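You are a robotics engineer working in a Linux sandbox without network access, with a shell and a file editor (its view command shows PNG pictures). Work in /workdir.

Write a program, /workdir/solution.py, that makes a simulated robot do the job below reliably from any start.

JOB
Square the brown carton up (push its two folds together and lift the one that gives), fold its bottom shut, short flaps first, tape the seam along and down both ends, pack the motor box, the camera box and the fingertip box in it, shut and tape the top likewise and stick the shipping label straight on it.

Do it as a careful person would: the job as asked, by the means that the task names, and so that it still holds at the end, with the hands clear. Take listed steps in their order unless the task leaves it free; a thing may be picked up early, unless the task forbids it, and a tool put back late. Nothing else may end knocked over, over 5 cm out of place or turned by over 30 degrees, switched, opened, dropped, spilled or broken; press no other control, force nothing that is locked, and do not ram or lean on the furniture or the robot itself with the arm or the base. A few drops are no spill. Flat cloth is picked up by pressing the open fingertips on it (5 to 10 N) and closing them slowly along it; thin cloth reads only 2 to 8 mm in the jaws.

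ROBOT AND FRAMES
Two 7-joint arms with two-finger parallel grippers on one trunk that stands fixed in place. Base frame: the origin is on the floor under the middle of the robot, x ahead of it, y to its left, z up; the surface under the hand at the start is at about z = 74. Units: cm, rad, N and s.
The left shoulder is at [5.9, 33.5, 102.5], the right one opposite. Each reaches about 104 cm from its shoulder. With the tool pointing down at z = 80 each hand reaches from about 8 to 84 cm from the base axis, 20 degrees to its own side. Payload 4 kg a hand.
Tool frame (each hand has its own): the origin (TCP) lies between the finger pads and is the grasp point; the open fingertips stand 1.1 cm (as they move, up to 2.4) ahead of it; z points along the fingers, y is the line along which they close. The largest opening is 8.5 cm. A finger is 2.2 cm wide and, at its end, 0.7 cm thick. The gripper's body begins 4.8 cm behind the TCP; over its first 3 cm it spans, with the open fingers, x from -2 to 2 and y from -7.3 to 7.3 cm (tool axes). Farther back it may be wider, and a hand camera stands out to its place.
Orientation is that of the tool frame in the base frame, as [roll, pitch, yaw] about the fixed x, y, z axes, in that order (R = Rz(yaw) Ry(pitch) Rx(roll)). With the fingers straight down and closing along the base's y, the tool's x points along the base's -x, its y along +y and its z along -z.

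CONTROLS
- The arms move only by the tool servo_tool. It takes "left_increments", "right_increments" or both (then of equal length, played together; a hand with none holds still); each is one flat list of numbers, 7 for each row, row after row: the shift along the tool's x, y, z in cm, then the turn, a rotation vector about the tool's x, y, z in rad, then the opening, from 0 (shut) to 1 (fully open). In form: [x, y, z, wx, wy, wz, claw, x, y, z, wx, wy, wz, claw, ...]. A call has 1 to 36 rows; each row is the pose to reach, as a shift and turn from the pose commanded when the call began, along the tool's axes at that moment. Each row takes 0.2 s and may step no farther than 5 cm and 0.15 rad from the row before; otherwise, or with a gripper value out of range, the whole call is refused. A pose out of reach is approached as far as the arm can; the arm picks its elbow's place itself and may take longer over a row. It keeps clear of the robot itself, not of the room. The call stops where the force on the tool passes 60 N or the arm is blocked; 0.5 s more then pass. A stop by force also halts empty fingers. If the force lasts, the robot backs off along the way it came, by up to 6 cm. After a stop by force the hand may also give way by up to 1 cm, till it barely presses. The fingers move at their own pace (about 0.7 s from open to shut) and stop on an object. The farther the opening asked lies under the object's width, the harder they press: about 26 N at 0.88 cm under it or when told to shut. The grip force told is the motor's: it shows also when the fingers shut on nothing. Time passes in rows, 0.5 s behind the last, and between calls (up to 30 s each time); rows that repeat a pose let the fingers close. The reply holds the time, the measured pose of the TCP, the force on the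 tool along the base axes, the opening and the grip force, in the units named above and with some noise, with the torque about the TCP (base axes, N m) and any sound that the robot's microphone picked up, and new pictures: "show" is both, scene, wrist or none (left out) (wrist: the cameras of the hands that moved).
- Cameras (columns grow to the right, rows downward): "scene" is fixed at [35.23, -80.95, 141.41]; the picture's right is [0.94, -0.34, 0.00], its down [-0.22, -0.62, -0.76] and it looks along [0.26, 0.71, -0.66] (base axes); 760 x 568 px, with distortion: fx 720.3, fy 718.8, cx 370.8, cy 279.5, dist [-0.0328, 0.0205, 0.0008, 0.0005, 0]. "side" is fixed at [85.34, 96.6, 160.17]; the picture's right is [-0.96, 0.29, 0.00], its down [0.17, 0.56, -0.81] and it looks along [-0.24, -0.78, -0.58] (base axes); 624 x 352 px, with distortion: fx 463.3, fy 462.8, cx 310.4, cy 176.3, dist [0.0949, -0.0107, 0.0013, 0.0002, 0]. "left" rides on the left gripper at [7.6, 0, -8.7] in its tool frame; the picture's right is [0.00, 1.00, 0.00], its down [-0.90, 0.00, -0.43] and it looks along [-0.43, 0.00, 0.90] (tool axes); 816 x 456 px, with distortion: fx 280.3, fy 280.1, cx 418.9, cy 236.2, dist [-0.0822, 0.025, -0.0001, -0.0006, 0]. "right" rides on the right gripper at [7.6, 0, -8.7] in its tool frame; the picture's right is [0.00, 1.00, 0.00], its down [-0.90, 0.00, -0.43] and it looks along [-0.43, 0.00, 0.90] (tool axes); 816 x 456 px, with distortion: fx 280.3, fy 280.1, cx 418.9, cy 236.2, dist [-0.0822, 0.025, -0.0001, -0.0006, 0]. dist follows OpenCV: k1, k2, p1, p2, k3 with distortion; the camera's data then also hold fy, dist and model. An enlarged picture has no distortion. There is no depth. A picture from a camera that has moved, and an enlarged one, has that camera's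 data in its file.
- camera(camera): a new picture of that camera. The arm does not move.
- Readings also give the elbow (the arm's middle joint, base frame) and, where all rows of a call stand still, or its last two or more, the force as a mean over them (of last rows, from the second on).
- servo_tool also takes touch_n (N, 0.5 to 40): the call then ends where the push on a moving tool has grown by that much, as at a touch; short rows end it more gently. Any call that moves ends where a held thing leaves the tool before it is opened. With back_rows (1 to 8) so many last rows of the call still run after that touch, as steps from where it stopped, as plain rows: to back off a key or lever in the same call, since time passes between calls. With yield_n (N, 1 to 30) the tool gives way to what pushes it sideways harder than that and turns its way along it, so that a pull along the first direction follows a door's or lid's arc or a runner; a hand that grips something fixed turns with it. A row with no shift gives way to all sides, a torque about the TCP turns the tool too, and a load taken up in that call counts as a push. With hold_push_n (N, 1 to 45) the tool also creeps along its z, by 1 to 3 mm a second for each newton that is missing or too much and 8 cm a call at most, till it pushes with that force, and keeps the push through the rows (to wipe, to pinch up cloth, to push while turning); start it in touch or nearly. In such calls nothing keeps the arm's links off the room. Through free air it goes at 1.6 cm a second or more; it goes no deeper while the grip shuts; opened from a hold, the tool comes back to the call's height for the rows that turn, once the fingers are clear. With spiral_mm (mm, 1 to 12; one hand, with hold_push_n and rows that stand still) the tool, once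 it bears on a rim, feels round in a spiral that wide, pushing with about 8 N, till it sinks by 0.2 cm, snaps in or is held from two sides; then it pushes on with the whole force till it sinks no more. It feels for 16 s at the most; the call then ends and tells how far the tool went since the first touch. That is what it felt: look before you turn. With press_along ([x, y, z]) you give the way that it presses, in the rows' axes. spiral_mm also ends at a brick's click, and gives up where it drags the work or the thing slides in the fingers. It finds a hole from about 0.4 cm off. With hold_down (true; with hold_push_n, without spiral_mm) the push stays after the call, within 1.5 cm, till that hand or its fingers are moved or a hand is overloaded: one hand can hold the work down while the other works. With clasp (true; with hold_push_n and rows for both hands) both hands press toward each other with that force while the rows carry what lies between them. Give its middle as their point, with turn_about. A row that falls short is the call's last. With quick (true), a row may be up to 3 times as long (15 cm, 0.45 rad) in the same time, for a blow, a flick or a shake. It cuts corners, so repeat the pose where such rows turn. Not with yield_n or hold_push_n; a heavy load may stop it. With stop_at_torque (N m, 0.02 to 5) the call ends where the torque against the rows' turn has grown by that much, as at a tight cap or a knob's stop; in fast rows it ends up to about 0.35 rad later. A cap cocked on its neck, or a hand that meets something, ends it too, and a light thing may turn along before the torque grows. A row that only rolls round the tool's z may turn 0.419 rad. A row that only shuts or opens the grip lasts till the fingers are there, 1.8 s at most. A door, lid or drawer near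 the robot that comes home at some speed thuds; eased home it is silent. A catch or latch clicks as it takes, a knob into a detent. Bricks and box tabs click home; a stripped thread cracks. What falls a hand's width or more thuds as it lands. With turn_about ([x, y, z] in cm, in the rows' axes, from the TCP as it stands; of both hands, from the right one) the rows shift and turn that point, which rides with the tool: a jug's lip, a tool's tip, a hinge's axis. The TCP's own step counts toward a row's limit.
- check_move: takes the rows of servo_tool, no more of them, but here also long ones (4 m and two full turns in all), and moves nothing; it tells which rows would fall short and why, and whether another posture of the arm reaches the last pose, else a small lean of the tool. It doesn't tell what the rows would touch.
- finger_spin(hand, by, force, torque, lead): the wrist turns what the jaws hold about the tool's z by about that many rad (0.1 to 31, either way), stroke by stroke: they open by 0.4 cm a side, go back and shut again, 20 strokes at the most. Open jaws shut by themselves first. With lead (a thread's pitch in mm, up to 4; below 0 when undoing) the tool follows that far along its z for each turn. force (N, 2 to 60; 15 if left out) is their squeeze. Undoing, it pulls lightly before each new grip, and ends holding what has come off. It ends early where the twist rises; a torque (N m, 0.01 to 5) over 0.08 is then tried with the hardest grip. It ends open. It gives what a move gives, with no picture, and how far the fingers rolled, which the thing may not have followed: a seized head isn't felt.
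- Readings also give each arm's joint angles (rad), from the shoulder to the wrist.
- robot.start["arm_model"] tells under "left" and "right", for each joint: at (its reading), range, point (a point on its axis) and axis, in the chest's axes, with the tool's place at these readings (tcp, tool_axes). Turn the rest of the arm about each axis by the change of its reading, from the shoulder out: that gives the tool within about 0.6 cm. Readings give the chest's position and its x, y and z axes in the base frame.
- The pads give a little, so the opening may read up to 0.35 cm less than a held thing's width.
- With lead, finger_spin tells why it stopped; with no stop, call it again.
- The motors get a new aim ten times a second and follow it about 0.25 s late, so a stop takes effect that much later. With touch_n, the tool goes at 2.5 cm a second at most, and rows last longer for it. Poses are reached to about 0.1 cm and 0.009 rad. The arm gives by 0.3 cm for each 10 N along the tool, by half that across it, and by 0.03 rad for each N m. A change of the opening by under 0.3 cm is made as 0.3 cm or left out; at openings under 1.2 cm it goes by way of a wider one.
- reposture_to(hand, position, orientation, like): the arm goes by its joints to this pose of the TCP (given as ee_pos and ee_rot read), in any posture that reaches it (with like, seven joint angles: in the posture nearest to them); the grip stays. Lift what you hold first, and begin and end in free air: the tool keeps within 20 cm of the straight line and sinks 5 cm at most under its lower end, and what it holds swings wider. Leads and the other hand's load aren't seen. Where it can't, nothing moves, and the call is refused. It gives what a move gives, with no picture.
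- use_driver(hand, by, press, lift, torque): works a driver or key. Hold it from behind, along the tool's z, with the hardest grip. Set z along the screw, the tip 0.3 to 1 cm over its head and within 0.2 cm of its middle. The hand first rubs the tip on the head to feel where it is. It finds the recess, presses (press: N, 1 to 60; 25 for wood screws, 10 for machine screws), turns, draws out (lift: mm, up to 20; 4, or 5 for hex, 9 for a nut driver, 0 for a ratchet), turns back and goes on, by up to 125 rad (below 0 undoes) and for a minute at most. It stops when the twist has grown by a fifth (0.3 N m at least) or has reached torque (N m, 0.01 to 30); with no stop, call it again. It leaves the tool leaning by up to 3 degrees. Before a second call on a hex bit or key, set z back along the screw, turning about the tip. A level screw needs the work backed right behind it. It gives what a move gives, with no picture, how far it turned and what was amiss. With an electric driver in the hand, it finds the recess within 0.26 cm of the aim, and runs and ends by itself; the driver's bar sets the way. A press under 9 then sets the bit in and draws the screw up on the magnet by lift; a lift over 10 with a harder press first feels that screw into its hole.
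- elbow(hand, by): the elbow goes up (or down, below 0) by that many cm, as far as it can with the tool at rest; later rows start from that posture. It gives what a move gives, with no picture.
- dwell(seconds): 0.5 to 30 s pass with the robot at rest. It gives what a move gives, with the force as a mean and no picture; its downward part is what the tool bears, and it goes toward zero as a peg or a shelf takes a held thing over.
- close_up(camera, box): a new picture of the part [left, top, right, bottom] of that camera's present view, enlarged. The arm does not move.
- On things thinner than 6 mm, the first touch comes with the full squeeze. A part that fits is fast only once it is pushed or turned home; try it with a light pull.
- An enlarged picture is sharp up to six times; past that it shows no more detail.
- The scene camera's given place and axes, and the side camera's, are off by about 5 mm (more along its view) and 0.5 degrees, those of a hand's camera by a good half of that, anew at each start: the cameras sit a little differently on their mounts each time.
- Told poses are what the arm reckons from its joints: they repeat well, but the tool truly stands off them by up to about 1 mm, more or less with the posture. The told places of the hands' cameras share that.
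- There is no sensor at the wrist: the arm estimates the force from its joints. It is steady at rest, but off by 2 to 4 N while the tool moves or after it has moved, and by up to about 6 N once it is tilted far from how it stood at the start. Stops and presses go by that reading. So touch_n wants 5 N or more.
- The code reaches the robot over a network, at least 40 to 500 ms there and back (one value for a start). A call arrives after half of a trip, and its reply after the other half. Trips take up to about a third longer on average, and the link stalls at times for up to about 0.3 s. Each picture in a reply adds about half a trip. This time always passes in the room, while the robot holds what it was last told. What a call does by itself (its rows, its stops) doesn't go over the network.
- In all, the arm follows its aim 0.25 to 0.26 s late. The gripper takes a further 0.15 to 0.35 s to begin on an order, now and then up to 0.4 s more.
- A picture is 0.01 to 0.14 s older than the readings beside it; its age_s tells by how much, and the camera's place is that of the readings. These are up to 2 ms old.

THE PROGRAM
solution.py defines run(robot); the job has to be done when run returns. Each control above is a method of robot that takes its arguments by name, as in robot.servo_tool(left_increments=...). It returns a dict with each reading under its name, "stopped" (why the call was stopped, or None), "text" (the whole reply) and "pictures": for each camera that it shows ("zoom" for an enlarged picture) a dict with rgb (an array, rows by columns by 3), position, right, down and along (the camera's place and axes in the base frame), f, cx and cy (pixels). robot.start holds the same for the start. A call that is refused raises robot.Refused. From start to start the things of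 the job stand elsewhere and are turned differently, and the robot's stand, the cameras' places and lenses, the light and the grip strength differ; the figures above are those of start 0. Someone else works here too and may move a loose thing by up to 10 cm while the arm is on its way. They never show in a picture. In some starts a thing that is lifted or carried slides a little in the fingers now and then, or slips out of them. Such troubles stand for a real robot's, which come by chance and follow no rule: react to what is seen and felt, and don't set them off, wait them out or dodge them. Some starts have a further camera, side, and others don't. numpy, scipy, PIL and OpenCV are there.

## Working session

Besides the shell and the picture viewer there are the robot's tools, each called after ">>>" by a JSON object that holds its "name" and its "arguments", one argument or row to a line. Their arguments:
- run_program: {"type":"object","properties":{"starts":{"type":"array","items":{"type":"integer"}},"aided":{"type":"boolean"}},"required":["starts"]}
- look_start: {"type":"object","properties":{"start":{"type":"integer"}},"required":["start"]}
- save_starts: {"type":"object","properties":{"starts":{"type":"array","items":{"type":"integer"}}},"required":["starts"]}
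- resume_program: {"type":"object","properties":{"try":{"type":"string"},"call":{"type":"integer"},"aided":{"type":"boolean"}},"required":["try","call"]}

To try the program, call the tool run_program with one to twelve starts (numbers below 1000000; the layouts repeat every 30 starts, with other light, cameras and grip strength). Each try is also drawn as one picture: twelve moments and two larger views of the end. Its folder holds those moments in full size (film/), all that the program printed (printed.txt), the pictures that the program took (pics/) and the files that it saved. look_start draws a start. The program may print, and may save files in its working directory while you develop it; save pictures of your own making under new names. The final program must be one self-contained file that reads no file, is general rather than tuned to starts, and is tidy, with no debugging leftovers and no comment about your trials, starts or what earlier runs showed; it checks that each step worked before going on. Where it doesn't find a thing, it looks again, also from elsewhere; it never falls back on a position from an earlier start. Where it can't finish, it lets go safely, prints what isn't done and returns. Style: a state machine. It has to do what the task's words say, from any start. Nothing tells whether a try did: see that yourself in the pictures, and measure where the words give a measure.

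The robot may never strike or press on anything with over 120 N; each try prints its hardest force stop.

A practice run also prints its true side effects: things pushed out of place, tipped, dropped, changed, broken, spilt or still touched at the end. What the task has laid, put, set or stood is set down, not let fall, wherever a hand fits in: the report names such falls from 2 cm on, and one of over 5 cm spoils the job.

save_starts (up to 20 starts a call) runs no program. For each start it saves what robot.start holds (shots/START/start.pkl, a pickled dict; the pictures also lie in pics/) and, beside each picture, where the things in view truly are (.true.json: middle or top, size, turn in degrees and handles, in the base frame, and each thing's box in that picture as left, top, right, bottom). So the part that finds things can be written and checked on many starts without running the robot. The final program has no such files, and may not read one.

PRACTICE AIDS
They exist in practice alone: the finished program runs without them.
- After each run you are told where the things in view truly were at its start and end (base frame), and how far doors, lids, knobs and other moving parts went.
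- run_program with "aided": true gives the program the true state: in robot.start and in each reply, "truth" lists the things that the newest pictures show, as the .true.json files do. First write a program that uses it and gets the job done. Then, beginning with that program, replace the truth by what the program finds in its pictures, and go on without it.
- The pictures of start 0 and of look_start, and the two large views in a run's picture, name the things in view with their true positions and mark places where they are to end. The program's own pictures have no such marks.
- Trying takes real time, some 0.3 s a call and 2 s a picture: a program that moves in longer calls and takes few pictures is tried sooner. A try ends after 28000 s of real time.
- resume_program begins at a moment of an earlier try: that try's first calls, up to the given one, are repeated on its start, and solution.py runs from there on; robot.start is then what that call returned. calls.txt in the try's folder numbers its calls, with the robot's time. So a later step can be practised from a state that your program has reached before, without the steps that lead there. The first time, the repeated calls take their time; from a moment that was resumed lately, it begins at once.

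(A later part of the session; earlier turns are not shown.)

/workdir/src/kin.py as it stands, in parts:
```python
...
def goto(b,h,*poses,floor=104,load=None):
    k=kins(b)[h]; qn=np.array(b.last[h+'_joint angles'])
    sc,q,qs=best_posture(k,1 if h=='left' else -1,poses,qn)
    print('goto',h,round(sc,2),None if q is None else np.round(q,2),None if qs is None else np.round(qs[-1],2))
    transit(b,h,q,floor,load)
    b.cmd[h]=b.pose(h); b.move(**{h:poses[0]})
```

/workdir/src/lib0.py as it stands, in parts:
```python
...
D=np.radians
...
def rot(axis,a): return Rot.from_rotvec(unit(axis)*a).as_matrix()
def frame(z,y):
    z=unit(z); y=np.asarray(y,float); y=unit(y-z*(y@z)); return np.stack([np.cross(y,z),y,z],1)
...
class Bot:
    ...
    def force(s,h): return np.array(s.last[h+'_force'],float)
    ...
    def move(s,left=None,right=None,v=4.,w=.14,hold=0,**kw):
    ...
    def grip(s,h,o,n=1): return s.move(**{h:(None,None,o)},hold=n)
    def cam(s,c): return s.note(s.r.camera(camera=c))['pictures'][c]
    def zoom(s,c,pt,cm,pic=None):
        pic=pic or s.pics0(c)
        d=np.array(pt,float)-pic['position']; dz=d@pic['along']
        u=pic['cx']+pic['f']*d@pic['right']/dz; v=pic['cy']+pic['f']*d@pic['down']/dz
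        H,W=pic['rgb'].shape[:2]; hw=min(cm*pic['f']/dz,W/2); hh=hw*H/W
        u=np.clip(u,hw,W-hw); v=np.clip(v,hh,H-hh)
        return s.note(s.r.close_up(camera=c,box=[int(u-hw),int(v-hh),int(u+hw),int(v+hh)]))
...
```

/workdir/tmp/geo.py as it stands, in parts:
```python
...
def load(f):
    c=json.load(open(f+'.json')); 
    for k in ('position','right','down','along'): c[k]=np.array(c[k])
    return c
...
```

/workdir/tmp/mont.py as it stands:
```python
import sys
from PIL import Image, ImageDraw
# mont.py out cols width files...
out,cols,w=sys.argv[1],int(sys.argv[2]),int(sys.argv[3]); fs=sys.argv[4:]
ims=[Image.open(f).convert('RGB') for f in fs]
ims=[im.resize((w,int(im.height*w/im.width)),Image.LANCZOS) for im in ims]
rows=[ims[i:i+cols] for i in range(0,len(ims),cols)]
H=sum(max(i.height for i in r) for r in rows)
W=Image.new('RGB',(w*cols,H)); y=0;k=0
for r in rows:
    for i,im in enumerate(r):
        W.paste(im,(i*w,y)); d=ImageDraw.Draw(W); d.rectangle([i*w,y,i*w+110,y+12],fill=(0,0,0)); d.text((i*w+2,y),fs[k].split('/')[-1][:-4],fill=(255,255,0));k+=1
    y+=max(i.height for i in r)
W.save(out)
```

```bash
cd /workdir; cat mk.sh; cat src/lib0.py src/kin.py; wc src/model.py; cat src/common.py
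```

```text
#!/bin/bash
cat /workdir/src/lib0.py /workdir/src/kin.py /workdir/src/model.py "$@" > /workdir/solution.py
import numpy as np, cv2, time
from scipy.spatial.transform import Rotation as Rot
HANDS=('left','right')
X,Y,Z=np.eye(3)
D=np.radians
def unit(v):
    v=np.asarray(v,float); return v/np.linalg.norm(v)
def rot(axis,a): return Rot.from_rotvec(unit(axis)*a).as_matrix()
def frame(z,y):
    z=unit(z); y=np.asarray(y,float); y=unit(y-z*(y@z)); return np.stack([np.cross(y,z),y,z],1)
DOWN=frame(-Z,Y)
def tip(o): return 1.1+1.3*np.sqrt(max(0,1-o*o))**1.0 if False else np.interp(o,[0,.25,.5,.75,1],[2.4,2.35,2.15,1.75,1.1])
class Bot:
    def __init__(s,robot):
        s.r=robot; s.last=robot.start if 'left_ee_pos' in robot.start else robot.dwell(seconds=.5); s.cmd={}; s.op={}; s.truth={}
        for h in HANDS:
            s.cmd[h]=s.pose(h); s.op[h]=float(np.clip(s.last[h+'_gripper_width']/8.5,0,1))
            if s.last[h+'_grip_force']>8: s.op[h]=0.
        s.note(robot.start)
    def note(s,r):
        if 'left_ee_pos' in r: s.last=r
        for ln in (r.get('text') or '').split('\n'):
            if ln.startswith('heard'): print('  ~~',ln,r.get('clock'))
        for t in r.get('truth',[]) or []: s.truth[t['name']]=t
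        return r
    def pose(s,h): return np.array(s.last[h+'_ee_pos'],float),Rot.from_euler('xyz',s.last[h+'_ee_rot']).as_matrix()
    def force(s,h): return np.array(s.last[h+'_force'],float)
    def rows(s,h,wps,v,w):
        p,R=s.cmd[h]; o=s.op[h]; segs=[]
        for wp in wps:
            p2=p if wp[0] is None else np.asarray(wp[0],float); R2=R if len(wp)<2 or wp[1] is None else wp[1]; o2=o if len(wp)<3 or wp[2] is None else wp[2]
            rv=Rot.from_matrix(R2@R.T).as_rotvec()
            n=max(1,int(np.ceil(max(np.linalg.norm(p2-p)/v,np.linalg.norm(rv)/w)-1e-6)))
            segs.append((p,R,p2,rv,o2,n)); p,R,o=p2,R2,o2
        return segs
    def move(s,left=None,right=None,v=4.,w=.14,hold=0,**kw):
        W={h:x for h,x in (('left',left),('right',right)) if x is not None}
        W={h:([x] if isinstance(x,tuple) else x) for h,x in W.items()}
        m=max(len(x) for x in W.values())
        W={h:x+[(None,)]*(m-len(x)) for h,x in W.items()}
        S={h:s.rows(h,x,v,w) for h,x in W.items()}
        P={h:[] for h in W}
        for k in range(m):
            n=max(S[h][k][5] for h in W)
            for h in W:
                p,R,p2,rv,o,_=S[h][k]
                P[h]+=[(p+(p2-p)*(i/n),Rot.from_rotvec(rv*i/n).as_matrix()@R,o) for i in range(1,n+1)]
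        for h in W: P[h]+=[P[h][-1]]*hold
        N=len(next(iter(P.values())))
        for a in range(0,N,36):
            args={}
            for h in W:
                p0,R0=s.cmd[h]; fl=[]
                for p,R,o in P[h][a:a+36]:
                    fl+=list(R0.T@(p-p0))+list(Rot.from_matrix(R0.T@R).as_rotvec())+[o]
                args[h+'_increments']=[float(x) for x in fl]
            r=s.note(s.r.servo_tool(**args,**kw))
            for h in W:
                p,R,o=P[h][a:a+36][-1]; s.op[h]=o
                pm,Rm=s.pose(h)
                off=np.linalg.norm(pm-p); offr=np.linalg.norm(Rot.from_matrix(Rm@R.T).as_rotvec())
                if r['stopped'] or off>3 or offr>.15 or 'hold_push_n' in kw or 'yield_n' in kw:
                    s.cmd[h]=(pm,Rm)
                    if not r['stopped'] and not kw: print('!! short',h,round(off,2),round(offr,3),'')
                else: s.cmd[h]=(p,R)
            if r['stopped']:
                for h in HANDS: s.cmd[h]=s.pose(h)
            if r['stopped']: print('STOP:',r['stopped'][:90]); break
        return r
    def repo(s,h,p,R,like=None):
        kw={} if like is None else dict(like=[float(x) for x in like])
        r=s.note(s.r.reposture_to(hand=h,position=[float(x) for x in p],orientation=[float(x) for x in Rot.from_matrix(R).as_euler('xyz')],**kw))
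        s.cmd[h]=s.pose(h) if r['stopped'] else (np.array(p,float),R)
        return r
    def grip(s,h,o,n=1): return s.move(**{h:(None,None,o)},hold=n)
    def cam(s,c): return s.note(s.r.camera(camera=c))['pictures'][c]
    def zoom(s,c,pt,cm,pic=None):
        pic=pic or s.pics0(c)
        d=np.array(pt,float)-pic['position']; dz=d@pic['along']
        u=pic['cx']+pic['f']*d@pic['right']/dz; v=pic['cy']+pic['f']*d@pic['down']/dz
        H,W=pic['rgb'].shape[:2]; hw=min(cm*pic['f']/dz,W/2); hh=hw*H/W
        u=np.clip(u,hw,W-hw); v=np.clip(v,hh,H-hh)
        return s.note(s.r.close_up(camera=c,box=[int(u-hw),int(v-hh),int(u+hw),int(v+hh)]))
    def pics0(s,c):
        if c in HANDS: return s.cam(c)
        if not hasattr(s,'p0'): s.p0={}
        if c not in s.p0: s.p0[c]=s.r.start.get('pictures',{}).get(c) or s.cam(c)
        return s.p0[c]
    def st(s,tag=''):
        L=s.last; T=s.truth
        f=lambda v:' '.join('%.1f'%x for x in v)
        ang=' '.join('%s:%.0f'%(''.join(w[0] if w!='back' else 'B' for w in n.split()[2:]),t['now']) for n,t in sorted(T.items()) if 'now' in t and 'carton' in n)
        c=T.get('brown carton')
        print(f"{tag} t={L['clock']:.0f} L[{f(L['left_ee_pos'])}] F[{f(L['left_force'])}] w{L['left_gripper_width']:.1f} R[{f(L['right_ee_pos'])}] F[{f(L['right_force'])}] w{L['right_gripper_width']:.1f} | {ang} |",(c['centre'],c['yaw'],c['tilt']) if c else None)
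class Kin:
    """Forward and inverse kinematics of one arm in the base frame."""
    def __init__(s,m,chest):
        s.at=np.array(m['at']); s.lo,s.hi=np.array(m['range']).T
        s.pt=np.array(m['point'])+chest; s.ax=np.array([unit(a) for a in m['axis']])
        s.tcp=np.array(m['tcp'])+chest
        s.R=Rot.from_matrix(np.array(m['tool_axes']).T).as_matrix()
        s.K=[np.cross(np.eye(3),a) for a in s.ax]
    def fk(s,q):
        R=np.eye(3); t=np.zeros(3); pts=np.empty((7,3)); axs=np.empty((7,3))
        for i in range(7):
            pts[i]=R@s.pt[i]+t; axs[i]=R@s.ax[i]
            a=q[i]-s.at[i]; K=s.K[i]
            R=R@(np.eye(3)+np.sin(a)*K+(1-np.cos(a))*K@K); t=pts[i]-R@s.pt[i]
        return R@s.tcp+t,R@s.R,pts,axs
    def ik(s,p,R,q,it=60,pull=0.):
        q=np.array(q,float)
        for k in range(it):
            pc,Rc,pts,axs=s.fk(q)
            e=np.r_[(p-pc)/30,Rot.from_matrix(R@Rc.T).as_rotvec()]
            n=np.linalg.norm(e)
            if n<1e-3 and (not pull or k>6): return q,True
            J=np.vstack([np.cross(axs,pc-pts).T/30,axs.T])
            Ji=J.T@np.linalg.inv(J@J.T+1e-3*np.eye(6))
            dq=Ji@(e*min(1,.4/max(n,1e-9)))
            if pull:
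                u=(2*q-s.lo-s.hi)/(s.hi-s.lo)
                dq-=(np.eye(7)-Ji@J)@(pull*u**5)
            q=np.clip(q+dq,s.lo,s.hi)
        return q,n<3e-3
    def margin(s,q): return float(np.minimum(q-s.lo,s.hi-q).min())
def densify(poses,v=6.,w=.3):
    out=[poses[0]]
    for (p,R),(p2,R2) in zip(poses,poses[1:]):
        rv=Rot.from_matrix(R2@R.T).as_rotvec()
        n=max(1,int(np.ceil(max(np.linalg.norm(p2-p)/v,np.linalg.norm(rv)/w))))
        out+=[(p+(p2-p)*i/n,Rot.from_rotvec(rv*i/n).as_matrix()@R) for i in range(1,n+1)]
    return out
def track(k,poses,q):
    qs=[]
    for p,R in poses:
        q,ok=k.ik(p,R,q,25,.1)
        if not ok: return None
        qs.append(q)
    return qs
def path_score(k,qs,side):
    m=min(k.margin(q) for q in qs)
    el=np.array([k.fk(q)[2][3] for q in qs])
    return min(m,.5)*4+min(el[:,2].min()-115,8)/20+min((el[:,1]*side).min()-15,10)/25-.3*max(0,.35-min(abs(q[5]) for q in qs))
def best_posture(k,side,poses,qnow,n=24):
    poses=densify([(np.array(p[0],float),p[1]) for p in poses]); rg=np.random.default_rng(1); res=[]
    for i in range(n):
        q0=np.array(qnow,float) if i==0 else np.array([rg.uniform(-.9,.9),.8,rg.uniform(-1.3,1.3),1.4,rg.uniform(-2.6,2.6),rg.choice([-1,1]),rg.uniform(-2.6,2.6)])
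        q,ok=k.ik(*poses[0],q0,80,.1)
        if not ok or q[1]<0 or any(np.abs(q-r[1]).max()<.25 for r in res): continue
        qs=track(k,poses,q)
        res.append((-99 if qs is None else path_score(k,qs,side)-.03*np.abs(q-qnow).sum(),q,qs))
    return max(res,key=lambda r:r[0]) if res else (-99,None,None)
import os
MODEL=None
def kins(b):
    if not hasattr(b,'K'):
        m=b.r.start.get('arm_model') or MODEL
        b.K={h:Kin(m[h],np.array(b.last['chest position'])) for h in HANDS}
    return b.K
HAND_BALLS=np.array([[0,0,0,2.5],[0,4,-1,2],[0,-4,-1,2],[0,4.5,-5.5,3],[0,-4.5,-5.5,3],[0,0,-9,4.2],[0,0,-14,4.7],[7.6,0,-8.7,2.8],[5.5,3,-15.5,3.5],[5.5,-3,-15.5,3.5]])
def balls(k,q,load=None):
    p,R,pts,_=k.fk(q)
    H=HAND_BALLS if load is None else np.vstack([HAND_BALLS,load])
    t=np.linspace(0,1,5)[:,None]
    links=np.vstack([pts[6]+(pts[5]-pts[6])*t[1::2],pts[5]+(pts[3]-pts[5])*t,pts[3]+(pts[1]-pts[3])*t[1:4]])
    return np.vstack([np.c_[H[:,:3]@R.T+p,H[:,3]],np.c_[links,np.full(len(links),5.5)]])
def clearance(k,q,other,floor,load=None):
    B=balls(k,q,load)
    c=np.where(B[:,0]+B[:,3]>17,B[:,2]-B[:,3]-floor,B[:,2]-B[:,3]-80).min()
    c=min(c,(88-B[:,0]-B[:,3]).min(),(np.hypot(B[:,0]+3,B[:,1])-B[:,3]-8).min())
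    own=np.array([[*k.pt[1],7],[*k.pt[0],7]])
    for O,M in ((other,B),(own,B[:-8])):
        c=min(c,(np.linalg.norm(M[:,None,:3]-O[None,:,:3],axis=2)-M[:,None,3]-O[None,:,3]).min()-2)
    return c
def joint_line(a,b,step=.12): return [a+(b-a)*t for t in np.linspace(0,1,2+int(np.abs(b-a).max()/step))]
def transit(b,h,qg,floor=104,load=None):
    K=kins(b); k=K[h]; oh='left' if h=='right' else 'right'
    other=balls(K[oh],b.last[oh+'_joint angles']); q0=np.array(b.last[h+'_joint angles'])
    need=min(0,clearance(k,q0,other,floor,load),clearance(k,qg,other,floor,load))-.5
    ok=lambda a,c:all(clearance(k,q,other,floor,load)>need for q in joint_line(a,c))
    path=[q0,qg]; rg=np.random.default_rng(0)
    if not ok(q0,qg):
        for i in range(400):
            v=np.clip((q0+qg)/2+rg.normal(size=7)*(.15+i/400)*[.5,.6,.6,.6,1,1,1],k.lo+.1,k.hi-.1)
            if clearance(k,v,other,floor,load)>need and ok(q0,v) and ok(v,qg): path=[q0,v,qg]; break
        else: print('NO PATH')
    def go(a,c,depth=0):
        P=np.array([k.fk(q)[0] for q in joint_line(a,c)])
        d=P[-1]-P[0]; t=np.clip((P-P[0])@d/max(d@d,1e-6),0,1)
        if np.linalg.norm(P-P[0]-t[:,None]*d,axis=1).max()<16 and P[:,2].min()>min(P[0,2],P[-1,2])-3.5 or depth>2:
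            try: return b.repo(h,*k.fk(c)[:2],like=c)
            except b.r.Refused as e:
                print('refused',e)
                if depth>3: raise
        go(a,(a+c)/2,depth+1); go((a+c)/2,c,depth+1)
    for a,c in zip(path,path[1:]): go(a,c)
def goto(b,h,*poses,floor=104,load=None):
    k=kins(b)[h]; qn=np.array(b.last[h+'_joint angles'])
    sc,q,qs=best_posture(k,1 if h=='left' else -1,poses,qn)
    print('goto',h,round(sc,2),None if q is None else np.round(q,2),None if qs is None else np.round(qs[-1],2))
    transit(b,h,q,floor,load)
    b.cmd[h]=b.pose(h); b.move(**{h:poses[0]})
   1  180 1549 src/model.py
def ang(b):
    T=b.truth
    return ' '.join('%s:%.0f'%(''.join(w[0] if w!='back' else 'B' for w in n.split()[2:]),t['now']) for n,t in sorted(T.items()) if 'now' in t and 'carton' in n and 'back wall' not in n)
def see(b,t,cams=('scene',)):
    for c in cams: b.cam(c)
    c=b.truth.get('brown carton',{})
    print(t,'t%.0f'%b.last['clock'],np.round(b.force('left'),0),np.round(b.force('right'),0),ang(b),c.get('centre'),c.get('yaw'),c.get('tilt'))
def clasp_pose(side,C,half,a,splay=40,o=.5,yaw=0,cam=1):
    # a: angle of hand's backward direction from vertical toward +x
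    Rz=rot(Z,yaw); out=Rz@Y*side; back=Rz@np.array([np.sin(D(a)),0,np.cos(D(a))])
    z=-(back*np.cos(D(splay))+out*np.sin(D(splay)))
    xin=unit(-out-z*(-out@z))
    R=np.stack([xin*cam,np.cross(z,xin*cam),z],1)
    return (np.array(C)+out*half-z*tip(o)-xin*1.1,R,o)
def carton(b):
    T=b.truth
    l=np.array(T['brown carton left wall']['centre']); r=np.array(T['brown carton right wall']['centre'])
    return (l+r)/2,unit((l-r)*[1,1,0])
def up(p,dz): return (p[0]+Z*dz,)+tuple(p[1:])
ROLLER=np.array([14.15,-5.05,0])
def grip_in_gun(psi,gx=-5.8,gz=.5,cam=1):
    z=np.array([np.sin(D(psi)),0,-np.cos(D(psi))]); return np.array([gx,-1.7,gz]),frame(z,-Y*cam)
def gun_pose(r,s,phi,g):
    gx=-(s*np.cos(D(phi))+Z*np.sin(D(phi))); gy=-s*np.sin(D(phi))+Z*np.cos(D(phi)); G=np.stack([gx,gy,np.cross(gx,gy)],1)
    return r+G@(g[0]-ROLLER),G@g[1]
def flap_pose(H,out,th,r,t,gap=1.0,cam=1):
    # closed fingertip on a flap hinged at H (outward normal out), flap angle th from upright, hand leaning out by t
    d=Z*np.cos(D(th))-out*np.sin(D(th)); n=out*np.cos(D(th))+Z*np.sin(D(th))
    z=-(Z*np.cos(D(t))+out*np.sin(D(t))); xo=unit(out-z*(out@z))*cam
    R=np.stack([xo,np.cross(z,xo),z],1)
    return (H+d*r+n*gap-z*1.6,R,0)
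def lean(out,t,cam=1):
    z=-(Z*np.cos(D(t))+out*np.sin(D(t))); xo=unit(out-z*(out@z))*cam
    return np.stack([xo,np.cross(z,xo),z],1)
def at(p,R,o=0.,back=0.): return (p-R[:,2]*(tip(o)-back),R,o)
def gunerr(b,g):
    # pose of gun truth vs expected from hand
    t=b.truth.get('red tape gun'); p,R=b.pose('right'); G=R@g[1].T
    o=p-G@g[0]
    return 'gun d',np.round(G.T@(np.array(t['centre'])-o),1),'h',np.round(G.T@(np.array(t['handles'][0])-o),1)
def others(b):
    for k,v in b.truth.items():
        if 'tape' in k and 'masking' not in k and 'gun' not in k: print('   ',v)
```

```bash
cd /workdir; for f in e1 e2 e3 e4 e6 e8 e10 e11; do echo "## $f"; cat src/$f.py; done; cat src/model.py | head -c 1600
```

```text
## e1
def run(robot):
    b=Bot(robot); c=np.array(b.truth['brown carton']['centre'])
    C=[c[0]-3,c[1]-5,82]
    def see(t): b.zoom('side',C,32); b.cam('scene'); b.st(t)
    # drag
    pl=np.array([c[0],c[1]+4,75.4+2.4]); pr=np.array([c[0],c[1]-22,75.4+2.4])
    b.move(left=[(pl+Z*12,DOWN,0),(pl+Z*1,)],right=[(pr+Z*12,DOWN,0),(pr+Z*1,)]); b.st()
    b.move(left=(pl-Z*1.5,),v=.2,touch_n=8); b.st()
    b.move(right=(pr-Z*1.5,),v=.2,touch_n=8); b.st()
    d=np.array([-4.5,-2,0])
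    b.move(left=(b.cmd['left'][0]+d,),right=(b.cmd['right'][0]+d,),v=1); b.st('dragged')
    b.move(left=(b.cmd['left'][0]+Z*20,),right=(b.cmd['right'][0]+Z*20,)); see('up')
    c=np.array(b.truth['brown carton']['centre']); cx=c[0]; yl=c[1]+11; yh=c[1]-11
    tl=D(45); o=0.
    zl=np.array([0,-np.sin(tl),-np.cos(tl)]); zr=np.array([0,np.sin(tl),-np.cos(tl)])
    RL=frame(zl,-X); RR=frame(zr,X)
    L=lambda y,z:(np.array([cx,y,z])-zl*tip(o),RL,o)
    Rr=lambda y,z:(np.array([cx,y,z])-zr*tip(o),RR,o)
    yr=yh-18.2
    goto(b,'left',L(yl+2,95),L(yl+2,75)); goto(b,'right',Rr(yr-2,95),Rr(yr-2,75),Rr(yh+4,92))
    b.move(left=L(yl+2,77),right=Rr(yr-2,77)); 
    b.move(left=L(yl+2,73),v=.2,touch_n=6); b.st('touchL')
    b.move(right=Rr(yr-2,73),v=.2,touch_n=6); see('touchR')
## e2
def run(robot):
    b=Bot(robot); b.cam('side'); b.cam('scene'); c=np.array(b.truth['brown carton']['centre']); cx=c[0]; yl=c[1]+11; yh=c[1]-11
    def see(t): b.cam('scene'); b.st(t)
    def L(y,z,t):
        zl=np.array([0,-np.sin(D(t)),-np.cos(D(t))]); R=frame(zl,-X); return (np.array([cx,y,z])-zl*2.4-R[:,0]*1.1,R,0)
    def Rr(y,z,t,back=0):
        zr=np.array([0,np.sin(D(t)),-np.cos(D(t))]); R=frame(zr,-X); return (np.array([cx,y,z])-zr*(2.4-back)+R[:,0]*1.1,R,0)
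    def L2(th,pre):
        t=np.interp(th,[0,15,60],[6,6,45]); return L(yl-pre,74.2+2.2*(np.sin(D(t))-np.sin(D(6))),t)
    yr=yh-18.2
    def arc(th,pre):
        t=-np.interp(th,[2,90],[6,35]); a=D(th*.45)
        return Rr(yh-18.2*np.cos(D(th))+pre*np.cos(a),74.3+18.2*np.sin(D(th))+.35-pre*np.sin(a)*.6,t,1.0)
    b.move(right=(b.cmd['right'][0]+Z*18,))
    goto(b,'right',Rr(yr-1.5,95,-6),Rr(yr-1.5,75,-6),arc(50,0),arc(110,0))
    b.move(left=[L(yl+1.5,76.5,45),L(yl+1.5,76,6)],right=[Rr(yr-1.5,80,-6),Rr(yr-1.5,76,-6)],v=3)
    b.move(left=[L(yl+1.5,74.2,6),L(yl,74.2,6)],right=[Rr(yr-1.5,74.3,-6),arc(2,0)],v=.6); b.st('in')
    for th,pre in [(3,1.4),(6,1.4),(15,1.3),(30,.7),(45,.5),(60,.5),(75,.5),(90,.5)]:
        b.move(right=arc(th,pre),left=L2(th,pre),v=.5,w=.05,hold=2); see(th)
    b.move(right=[arc(t,.3) for t in (80,70,60,50)],v=.5,w=.05,hold=2); see('back')
    b.note(b.r.dwell(seconds=10)); see('10s')
## e3
def run(robot):
    b=Bot(robot)
    def see(t,pr=1):
        b.cam('scene'); T=b.truth
        print(t,'%.0f'%b.last['clock'],np.round(b.force('right'),1),T['brown carton left wall']['now'],T['brown carton back wall']['now'],T['brown carton']['centre'],T['brown carton']['tilt'])
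    p=b.cmd['left'][0].copy()
    b.move(left=[(p+Y*2+Z*.5,),(p+Y*4+Z*8,),(p+Z*25,)],v=2); see('left off')
    c=b.truth['brown carton']['centre']; cx=c[0]; yl=c[1]+11; yh=c[1]-11
    def Rr(y,z,t,back=0):
        zr=np.array([0,np.sin(D(t)),-np.cos(D(t))]); R=frame(zr,-X); return (np.array([cx,y,z])-zr*(2.4-back)+R[:,0]*1.1,R,0)
    def arc(th,pre,dz=0):
        t=-np.interp(th,[2,90],[6,35]); a=D(th*.45)
        return Rr(yh-18.2*np.cos(D(th))+pre*np.cos(a),74.3+18.2*np.sin(D(th))+.35-pre*np.sin(a)*.6+dz,t,1.0)
    zl=unit([.7,-.25,-.75]); RL=frame(zl,Y); tp=np.array([cx-14.3+1.0,c[1]-2,74.4+.9])-zl*2.4
    goto(b,'left',(tp-X*6+Z*15,RL),(tp,RL))
    b.move(left=[(tp-X*3+Z*2,),(tp+Z*.5,)],v=2); b.move(left=(tp-Z*.8,),v=.3,hold=2); print(b.force('left'))
    b.move(right=[arc(25,-3,8),arc(25,-3,-.5)],v=2)
    for top in (100,120,135):
        b.move(right=[arc(t,.1,-.5) for t in range(30,top+1,5)],v=1); see(top)
        b.note(b.r.dwell(seconds=5))
        for th in range(top-15,20,-15):
            b.move(right=[arc(th+10,-.3,-.3),arc(th+5,-.5,-.3),arc(th,-.5,-.3)],v=1,hold=3); see(th)
        b.move(right=arc(25,-3,-.5),hold=3); see('free')
## e4
def run(robot):
    b=Bot(robot); see(b,'s',('scene','side'))
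    b.move(left=[(b.cmd['left'][0]+Z*1.5,),(b.cmd['left'][0]-X*4+Z*3,),(b.cmd['left'][0]-X*5+Z*26+Y*8,)],right=[(b.cmd['right'][0]+Z*22,)])
    see(b,'free')
    C0=(np.array(b.truth['brown carton left wall']['centre'])+b.truth['brown carton right wall']['centre'])/2
    a0=-25
    def P(side,k,half,dz=0):
        C=C0+Z*(dz+np.interp(k,[0,.15,.4,.6,.85,1],[1,5,8.5,8.5,7.5,5.5])*(k>0))
        return clasp_pose(side,C,half,a0+90*k,splay=35,cam=-1)
    for h,s in (('left',1),('right',-1)):
        goto(b,h,P(s,0,14,18),P(s,0,14),P(s,.5,11),P(s,1,11),floor=96)
    b.move(left=[P(1,0,14)],right=[P(-1,0,14)])
    b.move(left=[P(1,0,10.6)],right=[P(-1,0,10.6)],v=.5,hold=2); see(b,'clasp')
    ks=np.linspace(0,1,13)[1:]
    b.move(left=[P(1,k,10.6) for k in ks[:6]],right=[P(-1,k,10.6) for k in ks[:6]],v=1,w=.07); see(b,'half')
    b.move(left=[P(1,k,10.6) for k in ks[6:]],right=[P(-1,k,10.6) for k in ks[6:]],v=1,w=.07); see(b,'full',('scene','side'))
    b.move(left=[P(1,1,10.6,-.8)],right=[P(-1,1,10.6,-.8)],v=.3); see(b,'down')
    b.move(left=[P(1,1,14,-.8)],right=[P(-1,1,14,-.8)],v=.5); see(b,'rel',('scene','side'))
## e6
def run(robot):
    b=Bot(robot); see(b,'s',('scene','side'))
    C,u=carton(b); print(C,u); v=np.cross(u,Z)
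    P=lambda s,a,half,dz:clasp_pose(s,C+Z*dz,half,a,splay=35,cam=-1)
    b.move(left=[P(1,65,14,0),P(1,10,17,16)],right=[P(-1,65,14,0),P(-1,10,17,16)])
    T=np.array([C[0],C[1],C[2]+5.3])
    S=lambda s,th:flap_pose(T+u*s*11,u*s,th,6.5,np.interp(th,[0,90,140],[45,20,15]),gap=1.3)
    for h,s in (('left',1),('right',-1)):
        goto(b,h,up(S(s,-20),8),S(s,-20),S(s,135),floor=100)
    b.move(left=S(1,-20),right=S(-1,-20))
    for ts in (range(0,61,10),range(70,101,10),range(110,136,5)):
        b.move(left=[S(1,t) for t in ts],right=[S(-1,t) for t in ts],v=1.5,hold=2); see(b,ts[-1],('scene','side'))
    b.move(left=[S(1,100),S(1,60),up(S(1,60),12)],right=[S(-1,100),S(-1,60),up(S(-1,60),12)],v=2); see(b,'rel',('scene','side'))
    Lf=lambda s,th:flap_pose(T+v*s*9.2-Z*.2,v*s,th,5.5,np.interp(th,[0,90],[30,25]),gap=1.3)
    for h,s in (('left',-1),('right',1)):
        goto(b,h,up(Lf(s,-25),10),Lf(s,-25),Lf(s,90),floor=104)
    b.move(left=Lf(-1,-25),right=Lf(1,-25))
    for ts in (range(0,61,10),range(70,91,10),range(95,101,5)):
        b.move(left=[Lf(-1,t) for t in ts],right=[Lf(1,t) for t in ts],v=1.5,hold=2); see(b,ts[-1],('scene','side'))
    b.move(left=[Lf(-1,70),Lf(-1,30),up(Lf(-1,30),12)],right=[Lf(1,70),Lf(1,30),up(Lf(1,30),12)],v=2); see(b,'rel',('scene','side'))
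## e8
def run(robot):
    b=Bot(robot); see(b,'s',('side',)); b.cam('scene')
    C,u=carton(b); v=np.cross(u,Z)
    T=np.array([C[0],C[1],C[2]+5.3])
    S=lambda s,th:flap_pose(T+u*s*11,u*s,th,6.5,np.interp(th,[0,90,140],[45,20,0]),gap=1.3)
    b.move(left=[S(1,60),S(1,100),S(1,130)],right=[S(-1,60),S(-1,100),S(-1,130)],v=2)
    for t in (140,145,150,155,160,165):
        r=b.move(left=S(1,t),right=S(-1,t),v=.5,hold=2); see(b,t,('side',))
        if r['stopped'] or abs(b.force('left')[1])>15: break
    b.move(left=[S(1,130),S(1,100),S(1,60),up(S(1,60),14)],right=[S(-1,130),S(-1,100),S(-1,60),up(S(-1,60),14)],v=2); see(b,'rel',('side',))
    T=np.array([C[0],C[1],C[2]+5.1])
    RL=rot(v,-D(12))@lean(-v,30); RR=rot(v,D(12))@lean(v,0)
    def Lf(s,th):
        out=-v*s; d=Z*np.cos(D(th))-out*np.sin(D(th)); n=out*np.cos(D(th))+Z*np.sin(D(th))
        return at(T+out*9.2+d*np.interp(th,[0,90],[7.2,5.5])+n*1.4,RL if s>0 else RR,0,1.0)
    for h,s in (('right',-1),('left',1)):
        goto(b,h,up(Lf(s,-20),10),Lf(s,-20),Lf(s,90),floor=104)
    b.move(left=Lf(1,-20),right=Lf(-1,-20))
    for ts in ([0,10],[20],[30],range(40,91,10),range(95,101,5)):
        r=b.move(left=[Lf(1,t) for t in ts],right=[Lf(-1,t) for t in ts],v=1.5,hold=2); see(b,ts[-1],('side',))
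        if r['stopped']: return
    b.move(left=[Lf(1,70),Lf(1,30),up(Lf(1,30),6)],right=[Lf(-1,70),Lf(-1,30),up(Lf(-1,30),6)],v=2); see(b,'rel',('scene','side'))
## e10
def run(robot):
    b=Bot(robot); see(b,'s',('scene','side'))
    C,u=carton(b); v=np.cross(u,Z)
    T=np.array([C[0],C[1],C[2]+5.25])
    g=grip_in_gun(45); G=rot(Z,D(10)); O=np.array([50.9,-59.6,76.9])
    p=O+G@g[0]; R=G@g[1]
    b.move(left=up(b.cmd['left'],6),right=up(b.cmd['right'],6))
    goto(b,'right',(p+Z*22,R,.7),(p,R),floor=92)
    H=lambda dz:at(T+u*7+Z*dz,lean(u,35,-1),1.)
    goto(b,'left',H(12),H(0),floor=100)
    b.move(left=H(2),right=(p+Z*5,R,.7)); b.move(left=H(.2),right=(p,R,.7),v=1.5,hold=1); see(b,'h',('side',))
    b.move(left=H(-.3),right=(p,R,0),hold=4);  see(b,'h',('side',))
    b.move(right=(p+Z*25,),v=3)
    W=lambda a,h,ph:gun_pose(T+u*a+Z*h,u,ph,g)
    load=np.array([[*(g[1].T@(np.array(q)-g[0])),r] for *q,r in [(14,-5,0,3),(3.1,.75,0,6),(-13,-1.7,0,3)]])
    goto(b,'right',W(-17,4,70),W(-14,-6.5,70),W(0,1.2,55),W(12.4,-6.5,42),floor=92,load=load)
    b.move(right=W(-14,-6.5,70)); see(b,'pre',('side','right','left')); print(*gunerr(b,g))
    b.zoom('side',T-u*12,18)
## e11
def run(robot):
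    b=Bot(robot); see(b,'s',('scene','side'))
    C,u=carton(b); v=np.cross(u,Z)
    T=np.array([C[0],C[1],C[2]+5.25])
    g=grip_in_gun(45)
    W=lambda a,h,ph:gun_pose(T+u*a+Z*h,u,ph,g)
    def rep(t,z=None,cam='side'):
        r=b.last; F=b.force('right')
        if z is not None: b.zoom(cam,T+u*z,16)
        print(t,'L',np.round(b.force('left')),'R',np.round(F),np.round(r['right_wrist_torque'],2),*(gunerr(b,g) if z is not None else ()))
    b.move(left=up(b.cmd['left'],-.3),right=W(-14,-5.5,86))
    b.move(right=[W(-11.4,-5.5,86),W(-11.4,-1,82),W(-11.4,0,80),W(-11.1,.5,78),W(-10.5,.8,75),W(-3,.8,62)],v=1); rep('mid')
    d=unit(u*np.cos(D(30))+v*np.sin(D(30)))
    H=lambda dz:at(T+u*5+v*7.2+Z*dz,lean(d,50,-1),0)
    b.move(left=up(b.cmd['left'],3))
    b.move(left=[H(4),H(.4)],right=[W(-3,.8,62)]); 
    b.move(left=H(0),hold=1); rep('hold'); print(b.last['left_elbow'])
    b.note(b.r.elbow(hand='left',by=-10)); print(b.last['left_elbow'])
    b.move(right=W(10.,.8,42),v=1.5); rep('end')
    b.move(right=[W(11.6,.9,42),W(12.6,.7,42),W(12.7,-.2,42),W(11.8,-1.,42)],v=.7,hold=1); rep('corner',12,'scene')
    b.move(right=[W(11.8,-5.5,42)],v=.8,hold=1); rep('down',12,'scene')
    for ph in (47,52,57,62,67):
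        b.move(right=W(12.,-5.5,ph),w=.04); rep(ph)
    b.zoom('scene',T+u*12,16)
    b.move(right=[W(15,-5.5,66)],v=1); rep('away')
    b.move(right=[W(16,8,70),W(0,12,80)],v=3); rep('away',10,'scene')
MODEL={'left': {'at': [-0.13736, 0.4934, -0.71157, 1.38666, 0.32201, 1.37689, 2.56459], 'range': [[-3.05433, 3.05433], [-2.19911, 2.19911], [-3.05433, 3.05433], [0.03491, 2.53073], [-3.05433, 3.05433], [-2.04204, 2.04204], [-3.05433, 3.05433]], 'point': [[6.0, 33.0, -12.84], [5.93, 33.53, 0.0], [15.71, 35.53, 18.53], [25.28, 36.36, 37.26], [42.15, 24.7, 33.46], [50.86, 19.02, 31.44], [50.88, 19.02, 14.69]], 'axis': [[0.0, 0.0, -1.0], [-0.1369, 0.9906, 0.0], [0.4691, 0.0648, 0.8807], [0.4661, 0.8289, -0.3093], [0.8233, -0.5343, -0.1914], [0.5446, 0.8387, 0.0014], [0.0019, 0.0005, -1.0]], 'slides': [False, False, False, False, False, False, False], 'tcp': [50.91, 19.02, 0.49], 'tool_axes': [[-1.0, -0.0011, -0.0019], [-0.0011, 1.0, 0.0005], [0.0019, 0.0005, -1.0]]}, 'right': {'at': [-0.30543, 0.54419, -0.88994, 1.53606, 0.43633, 1.26885, 2.49826], 'range': [[-3.05433, 3.05433], [-2.19911, 2.19911], [-3.05433, 3.05433], [0.03491, 2.53073], [-3.05433, 3.05433], [-2.04204, 2.04204], [-3.05433, 3.05433]], 'point': [[6.0, -33.0, -12.84], [5.84, -33.51, 0.0], [16.03, -37.4, 18.0], [26.14, -40.16, 36.25], [41.78, -27.7, 30.34], [49.86, -21.61, 27.21], [49.89, -21.6, 10.46]], 'axis': [[0.0, 0.0, 1.0], [0.3007, 0.9537, 0.0], [-0.4938, 0.1557, -0.8556], [-0.4448, 0.8002, 0.4023], [-0.764, -0.5734, 0.2959], [-0.6007, 0.7995, -0.0015], [-0.0022, 0.0003, 1.0]], 'slides': [False, False, False, False, False, False, False], 'tcp': [49.92, -21.6, -3.74], 'tool_axes': [[-1.0, -0.001, -0.0022], [-0.001, 1.0, -0.0003], [0.0022, -0.0003, -1.0]]}}
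```

View /workdir/start0/pics/000_scene.png

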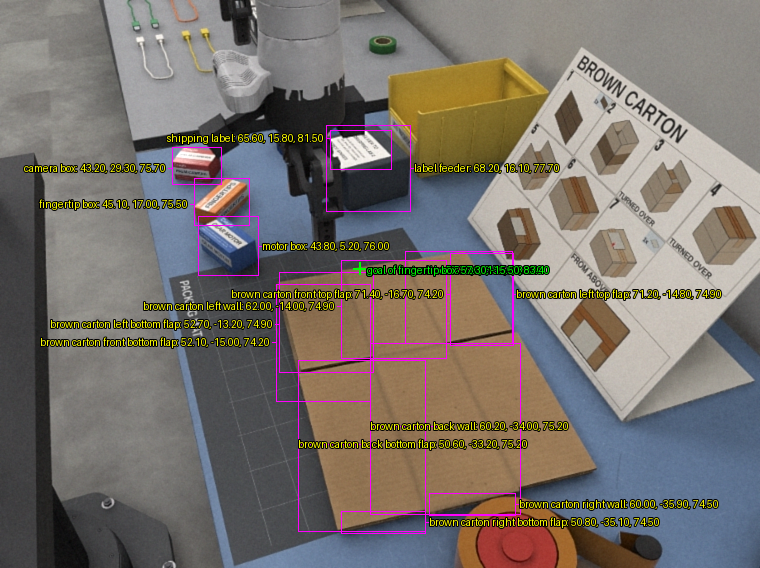

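```bash
cd /workdir; ls runs/029_start17 runs/029_start17/film; python3 -c "
import json
d=json.load(open('shots/17/pics/000_scene.true.json'))
for t in d['things']: print(t)
" 2>&1 | cut -c1-330; ls shots/17 shots/17/pics
```

```text
runs/029_start17:
calls.txt
film
film.png
pics
printed.txt
solution.py

runs/029_start17/film:
00_408s.png
01_408s.png
02_409s.png
03_409s.png
04_409s.png
05_409s.png
06_431s.png
07_431s.png
08_431s.png
09_431s.png
10_448s.png
11_448s.png
{'name': 'brown carton', 'centre': [47.5, -15.9, 74.2], 'size': [22.0, 10.1, 0.4], 'yaw': -90.0, 'tilt': 0, 'foot_top_z': [74.0, 74.3], 'box': [308, 260, 411, 329]}
{'name': 'motor box', 'centre': [34.8, 15.4, 76.0], 'size': [8.0, 4.5, 4.0], 'yaw': -173.0, 'tilt': 0, 'foot_top_z': [74.0, 78.0], 'box': [280, 410, 340, 467]}
{'name': 'brown carton inside', 'top': [43.0, -15.9, 83.4], 'size': [20.8, 17.0], 'yaw': -90.0}
{'name': 'camera box', 'centre': [37.1, 24.5, 75.7], 'size': [6.5, 5.0, 3.5], 'yaw': 124.0, 'tilt': 0, 'foot_top_z': [74.0, 77.5], 'box': [237, 452, 281, 503]}
{'name': 'fingertip box', 'centre': [47.4, 11.3, 75.5], 'size': [9.0, 4.0, 3.0], 'yaw': -44.0, 'tilt': 0, 'foot_top_z': [74.0, 77.0], 'box': [255, 347, 284, 406]}
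{'name': 'shipping label', 'centre': [59.0, 8.0, 81.5], 'size': [9.1, 11.4, 0.0], 'yaw': -90.0, 'tilt': 0, 'foot_top_z': [81.4, 81.6], 'box': [183, 285, 269, 347]}
{'name': 'label feeder', 'centre': [61.6, 8.0, 77.7], 'size': [12.0, 11.8, 7.5], 'yaw': -90.0, 'tilt': 0, 'foot_top_z': [74.0, 81.5], 'box': [168, 272, 266, 362]}
{'name': 'masking tape', 'centre': [58.5, 27.0, 75.2], 'size': [11.2, 11.2, 2.5], 'yaw': -90.0, 'tilt': 0, 'foot_top_z': [74.0, 76.5], 'box': [136, 377, 190, 447]}
{'name': 'brown carton back wall', 'centre': [47.5, -34.1, 75.2], 'moves': 'turns', 'axis': [-1.0, 0.0, 0.0], 'pivot': [47.5, -45.1, 75.0], 'now': 178.0, 'shut_open': [90.0, 0.0], 'box': [367, 173, 468, 260]}
{'name': 'brown carton right wall', 'centre': [47.5, -36.0, 74.5], 'moves': 'turns', 'axis': [-1.0, 0.0, 0.0], 'pivot': [47.5, -26.9, 74.3], 'now': 2.0, 'shut_open': [90.0, 0.0]}
{'name': 'brown carton back bottom flap', 'centre': [37.8, -34.1, 75.2], 'handles': [[34.1, -37.6, 75.2]], 'moves': 'turns', 'axis': [0.0, -1.0, 0.0], 'pivot': [42.4, -34.1, 75.2], 'now': 0.0, 'shut_open': [90.0, 0.0], 'box': [410, 194, 505, 283]}
{'name': 'brown carton back top flap', 'centre': [57.2, -34.1, 75.2], 'handles': [[61.0, -34.1, 75.2]], 'moves': 'turns', 'axis': [0.0, 1.0, 0.0], 'pivot': [52.6, -34.1, 75.2], 'now': 0.0, 'shut_open': [90.0, 0.0], 'box': [332, 156, 427, 235]}
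{'name': 'brown carton left wall', 'centre': [47.5, -14.0, 74.9], 'moves': 'turns', 'axis': [-1.0, 0.0, 0.0], 'pivot': [47.5, -23.1, 75.0], 'now': 2.0, 'shut_open': [90.0, 0.0], 'box': [309, 236, 407, 327]}
{'name': 'brown carton right bottom flap', 'centre': [38.2, -36.0, 74.5], 'handles': [[34.4, -33.1, 74.4]], 'moves': 'turns', 'axis': [0.0, 1.0, -0.03], 'pivot': [42.8, -36.0, 74.5], 'now': -0.0, 'shut_open': [90.0, 0.0]}
{'name': 'brown carton right top flap', 'centre': [56.8, -36.0, 74.5], 'handles': [[60.6, -36.0, 74.5]], 'moves': 'turns', 'axis': [0.0, -1.0, 0.03], 'pivot': [52.2, -36.0, 74.5], 'now': -0.0, 'shut_open': [90.0, 0.0]}
{'name': 'brown carton left bottom flap', 'centre': [38.2, -14.0, 74.9], 'handles': [[34.4, -16.9, 75.0]], 'moves': 'turns', 'axis': [0.0, -1.0, 0.03], 'pivot': [42.8, -14.0, 74.9], 'now': 0.0, 'shut_open': [90.0, 0.0], 'box': [351, 260, 446, 353]}
shots/17:
pics
start.pkl

shots/17/pics:
000_left.json
000_left.png
000_left.true.json
000_right.json
000_right.png
000_right.true.json
000_scene.json
000_scene.png
000_scene.true.json
000_side.json
000_side.png
000_side.true.json
```

```bash
cd /workdir; cat > src/e12.py <<'EOF'
def lab(b,t):
    L=b.truth.get('shipping label'); print(t,'t%.0f'%b.last['clock'],np.round(b.force('left'),1),'w%.2f'%b.last['left_gripper_width'],{k:v for k,v in L.items() if k not in('box','name')})
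def run(robot):
    b=Bot(robot); L=b.truth['shipping label']; c=np.array(L['centre'])
    E=c-X*5.7
    def Hd(p,pitch,o,yaw=0):
        z=rot(Z,D(yaw))@np.array([np.cos(D(pitch)),0,-np.sin(D(pitch))]); R=frame(z,-Z)
        if R[1,0]<0: R=frame(z,Z)
        return (p-z*2.4,R,o)
    b.move(right=(np.array([45,-40,102]),))
    G=E+X*1.4-Z*.3
    goto(b,'left',Hd(G-X*5+Z*14,25,.35),Hd(G,25,.35),Hd(np.array([42,-16,77]),35,0),floor=84)
    b.move(left=[Hd(G-X*4+Z*1.5,25,.35)]); b.zoom('side',c,14); b.cam('left'); lab(b,'pre')
    b.move(left=[Hd(G,25,.35)],v=1); b.zoom('side',c,14); lab(b,'in')
    b.grip('left',0,2); b.zoom('side',c,14); lab(b,'shut')
    b.move(left=[Hd(G-X*4+Z*.5,25,0)],v=.6); b.zoom('side',c,14); lab(b,'pull4')
    b.move(left=[Hd(G-X*10+Z*3,25,0)],v=.6); b.zoom('side',c-X*6,14); lab(b,'pull10')
    b.move(left=[Hd(G-X*11+Z*8,25,0)],v=2,hold=3); b.zoom('side',c-X*10+Z*5,14); b.cam('left'); lab(b,'up')
    b.move(left=[Hd(np.array([42,-16,88]),25,0)],v=3,hold=3); b.zoom('side',[47,-16,82],14); b.zoom('scene',[47,-16,82],14); lab(b,'over')
EOF
./mk.sh src/common.py src/e12.py
```

```text
(no output)
```

>>> {"name": "run_program", "arguments": {
  "starts": [17],
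  "aided": true
}}

```text
start 17: the program ran to its end; ended at 29 s after 20 calls; force stops 0; side effects: none; picture: runs/030_start17/film.png
truly, at the start (base frame, cm): brown carton middle [47.5, -15.9, 74.2], turned -90.0 degrees; motor box middle [34.8, 15.4, 76.0], turned -173.0 degrees; brown carton inside top [43.0, -15.9, 83.4], turned -90.0 degrees; camera box middle [37.1, 24.5, 75.7], turned 124.0 degrees; fingertip box middle [47.4, 11.3, 75.5], turned -44.0 degrees; shipping label middle [59.0, 8.0, 81.5], turned -90.0 degrees; label feeder middle [61.6, 8.0, 77.7], turned -90.0 degrees; masking tape middle [58.5, 27.0, 75.2], turned -90.0 degrees; brown carton back wall middle [47.5, -34.1, 75.2], turned to 178.0 degrees (shut 90.0, open 0.0); brown carton right wall middle [47.5, -36.0, 74.5], turned to 2.0 degrees (shut 90.0, open 0.0); brown carton back bottom flap middle [37.8, -34.1, 75.2], turned to 0.0 degrees (shut 90.0, open 0.0); brown carton back top flap middle [57.2, -34.1, 75.2], turned to 0.0 degrees (shut 90.0, open 0.0); brown carton left wall middle [47.5, -14.0, 74.9], turned to 2.0 degrees (shut 90.0, open 0.0); brown carton right bottom flap middle [38.2, -36.0, 74.5], turned to -0.0 degrees (shut 90.0, open 0.0); brown carton right top flap middle [56.8, -36.0, 74.5], turned to -0.0 degrees (shut 90.0, open 0.0); brown carton left bottom flap middle [38.2, -14.0, 74.9], turned to 0.0 degrees (shut 90.0, open 0.0)
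truly, at the end (base frame, cm): brown carton middle [47.5, -15.9, 74.2], turned -90.0 degrees; motor box middle [34.8, 15.4, 76.0], turned -173.0 degrees; brown carton inside top [43.0, -15.9, 83.4], turned -90.0 degrees; camera box middle [37.1, 24.5, 75.7], turned 124.0 degrees; fingertip box middle [47.4, 11.3, 75.5], turned -44.0 degrees; shipping label middle [56.7, 7.9, 81.3], turned -90.0 degrees; brown carton left bottom flap middle [38.2, -14.0, 74.9], turned to 0.0 degrees (shut 90.0, open 0.0); brown carton front bottom flap middle [37.8, -15.9, 74.2], turned to 0.0 degrees (shut 90.0, open 0.0); brown carton left wall middle [47.5, -14.0, 74.9], turned to 2.0 degrees (shut 90.0, open 0.0); brown carton left top flap middle [56.8, -14.0, 74.9], turned to 0.0 degrees (shut 90.0, open 0.0); brown carton back bottom flap middle [37.8, -34.1, 75.2], turned to 0.0 degrees (shut 90.0, open 0.0); brown carton front top flap middle [57.2, -15.9, 74.2], turned to 0.0 degrees (shut 90.0, open 0.0); brown carton back wall middle [47.5, -34.1, 75.2], turned to 178.0 degrees (shut 90.0, open 0.0); brown carton right bottom flap middle [38.2, -36.0, 74.5], turned to -0.0 degrees (shut 90.0, open 0.0); brown carton right wall middle [47.5, -36.0, 74.5], turned to 2.0 degrees (shut 90.0, open 0.0); brown carton back top flap middle [57.2, -34.1, 75.2], turned to 0.0 degrees (shut 90.0, open 0.0)
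truly, parts that move: brown carton back wall turns from 90 (shut) to 0 (open) degrees: 178 at the start, 178 to 178 on the way, 178 at the end; brown carton right wall turns from 90 (shut) to 0 (open) degrees: 2 at the start, 2 to 2 on the way, 2 at the end; brown carton back bottom flap turns from 90 (shut) to 0 (open) degrees: 0 at the start, 0 to 0 on the way, 0 at the end; brown carton back top flap turns from 90 (shut) to 0 (open) degrees: 0 at the start, 0 to 0 on the way, 0 at the end; brown carton left wall turns from 90 (shut) to 0 (open) degrees: 2 at the start, 2 to 2 on the way, 2 at the end; brown carton right bottom flap turns from 90 (shut) to 0 (open) degrees: -0 at the start, -0 to -0 on the way, -0 at the end; brown carton right top flap turns from 90 (shut) to 0 (open) degrees: -0 at the start, -0 to -0 on the way, -0 at the end; brown carton left bottom flap turns from 90 (shut) to 0 (open) degrees: 0 at the start, 0 to 0 on the way, 0 at the end
goto left 0.35 [ 0.41  0.72 -0.93  2.35  1.92  1.56  2.05] [ 1.13  1.09 -0.42  1.65  1.64  1.26  2.12]
pre t10 [1.4 2.7 3.7] w2.96 {'centre': [59.0, 8.0, 81.5], 'size': [9.1, 11.4, 0.0], 'yaw': -90.0, 'tilt': 0, 'foot_top_z': [81.4, 81.6]}
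in t13 [0.5 2.5 2.9] w2.96 {'centre': [59.0, 8.0, 81.5], 'size': [9.1, 11.4, 0.0], 'yaw': -90.0, 'tilt': 0, 'foot_top_z': [81.4, 81.6]}
shut t15 [-2.3  2.  10.3] w0.28 {'centre': [59.0, 8.0, 81.9], 'size': [9.1, 11.4, 0.0], 'yaw': -90.0, 'tilt': 0, 'foot_top_z': [81.5, 82.4]}
STOP: stopped in row 7 (left hand): the held thing left the tool; the commanded pose is now the 
pull4 t18 [3.1 1.6 2.5] w0.00 {'centre': [56.7, 7.9, 81.3], 'size': [9.1, 11.4, 0.0], 'yaw': -90.0, 'tilt': 0, 'foot_top_z': [81.1, 81.6]}
pull10 t21 [2.5 1.2 2. ] w0.00 {'centre': [56.7, 7.9, 81.3], 'size': [9.1, 11.4, 0.0], 'yaw': -90.0, 'tilt': 0, 'foot_top_z': [81.1, 81.6]}
up t24 [1.8 2.  1.1] w0.00 {'centre': [56.7, 7.9, 81.3], 'size': [9.1, 11.4, 0.0], 'yaw': -90.0, 'tilt': 0, 'foot_top_z': [81.1, 81.6]}
over t28 [3.  3.5 2.5] w0.00 {'centre': [56.7, 7.9, 81.3], 'size': [9.1, 11.4, 0.0], 'yaw': -90.0, 'tilt': 0, 'foot_top_z': [81.1, 81.6]}
```

```bash
cd /workdir; ls runs/030_start17/pics | grep png; python3 tmp/mont.py tmp/m.png 3 520 $(ls runs/030_start17/pics/*zoom*.png | head -6)
```

```text
000_left.png
000_right.png
000_scene.png
000_side.png
006_zoom.png
007_left.png
010_zoom.png
012_zoom.png
014_zoom.png
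017_zoom.png
020_zoom.png
021_left.png
023_zoom.png
024_zoom.png
```

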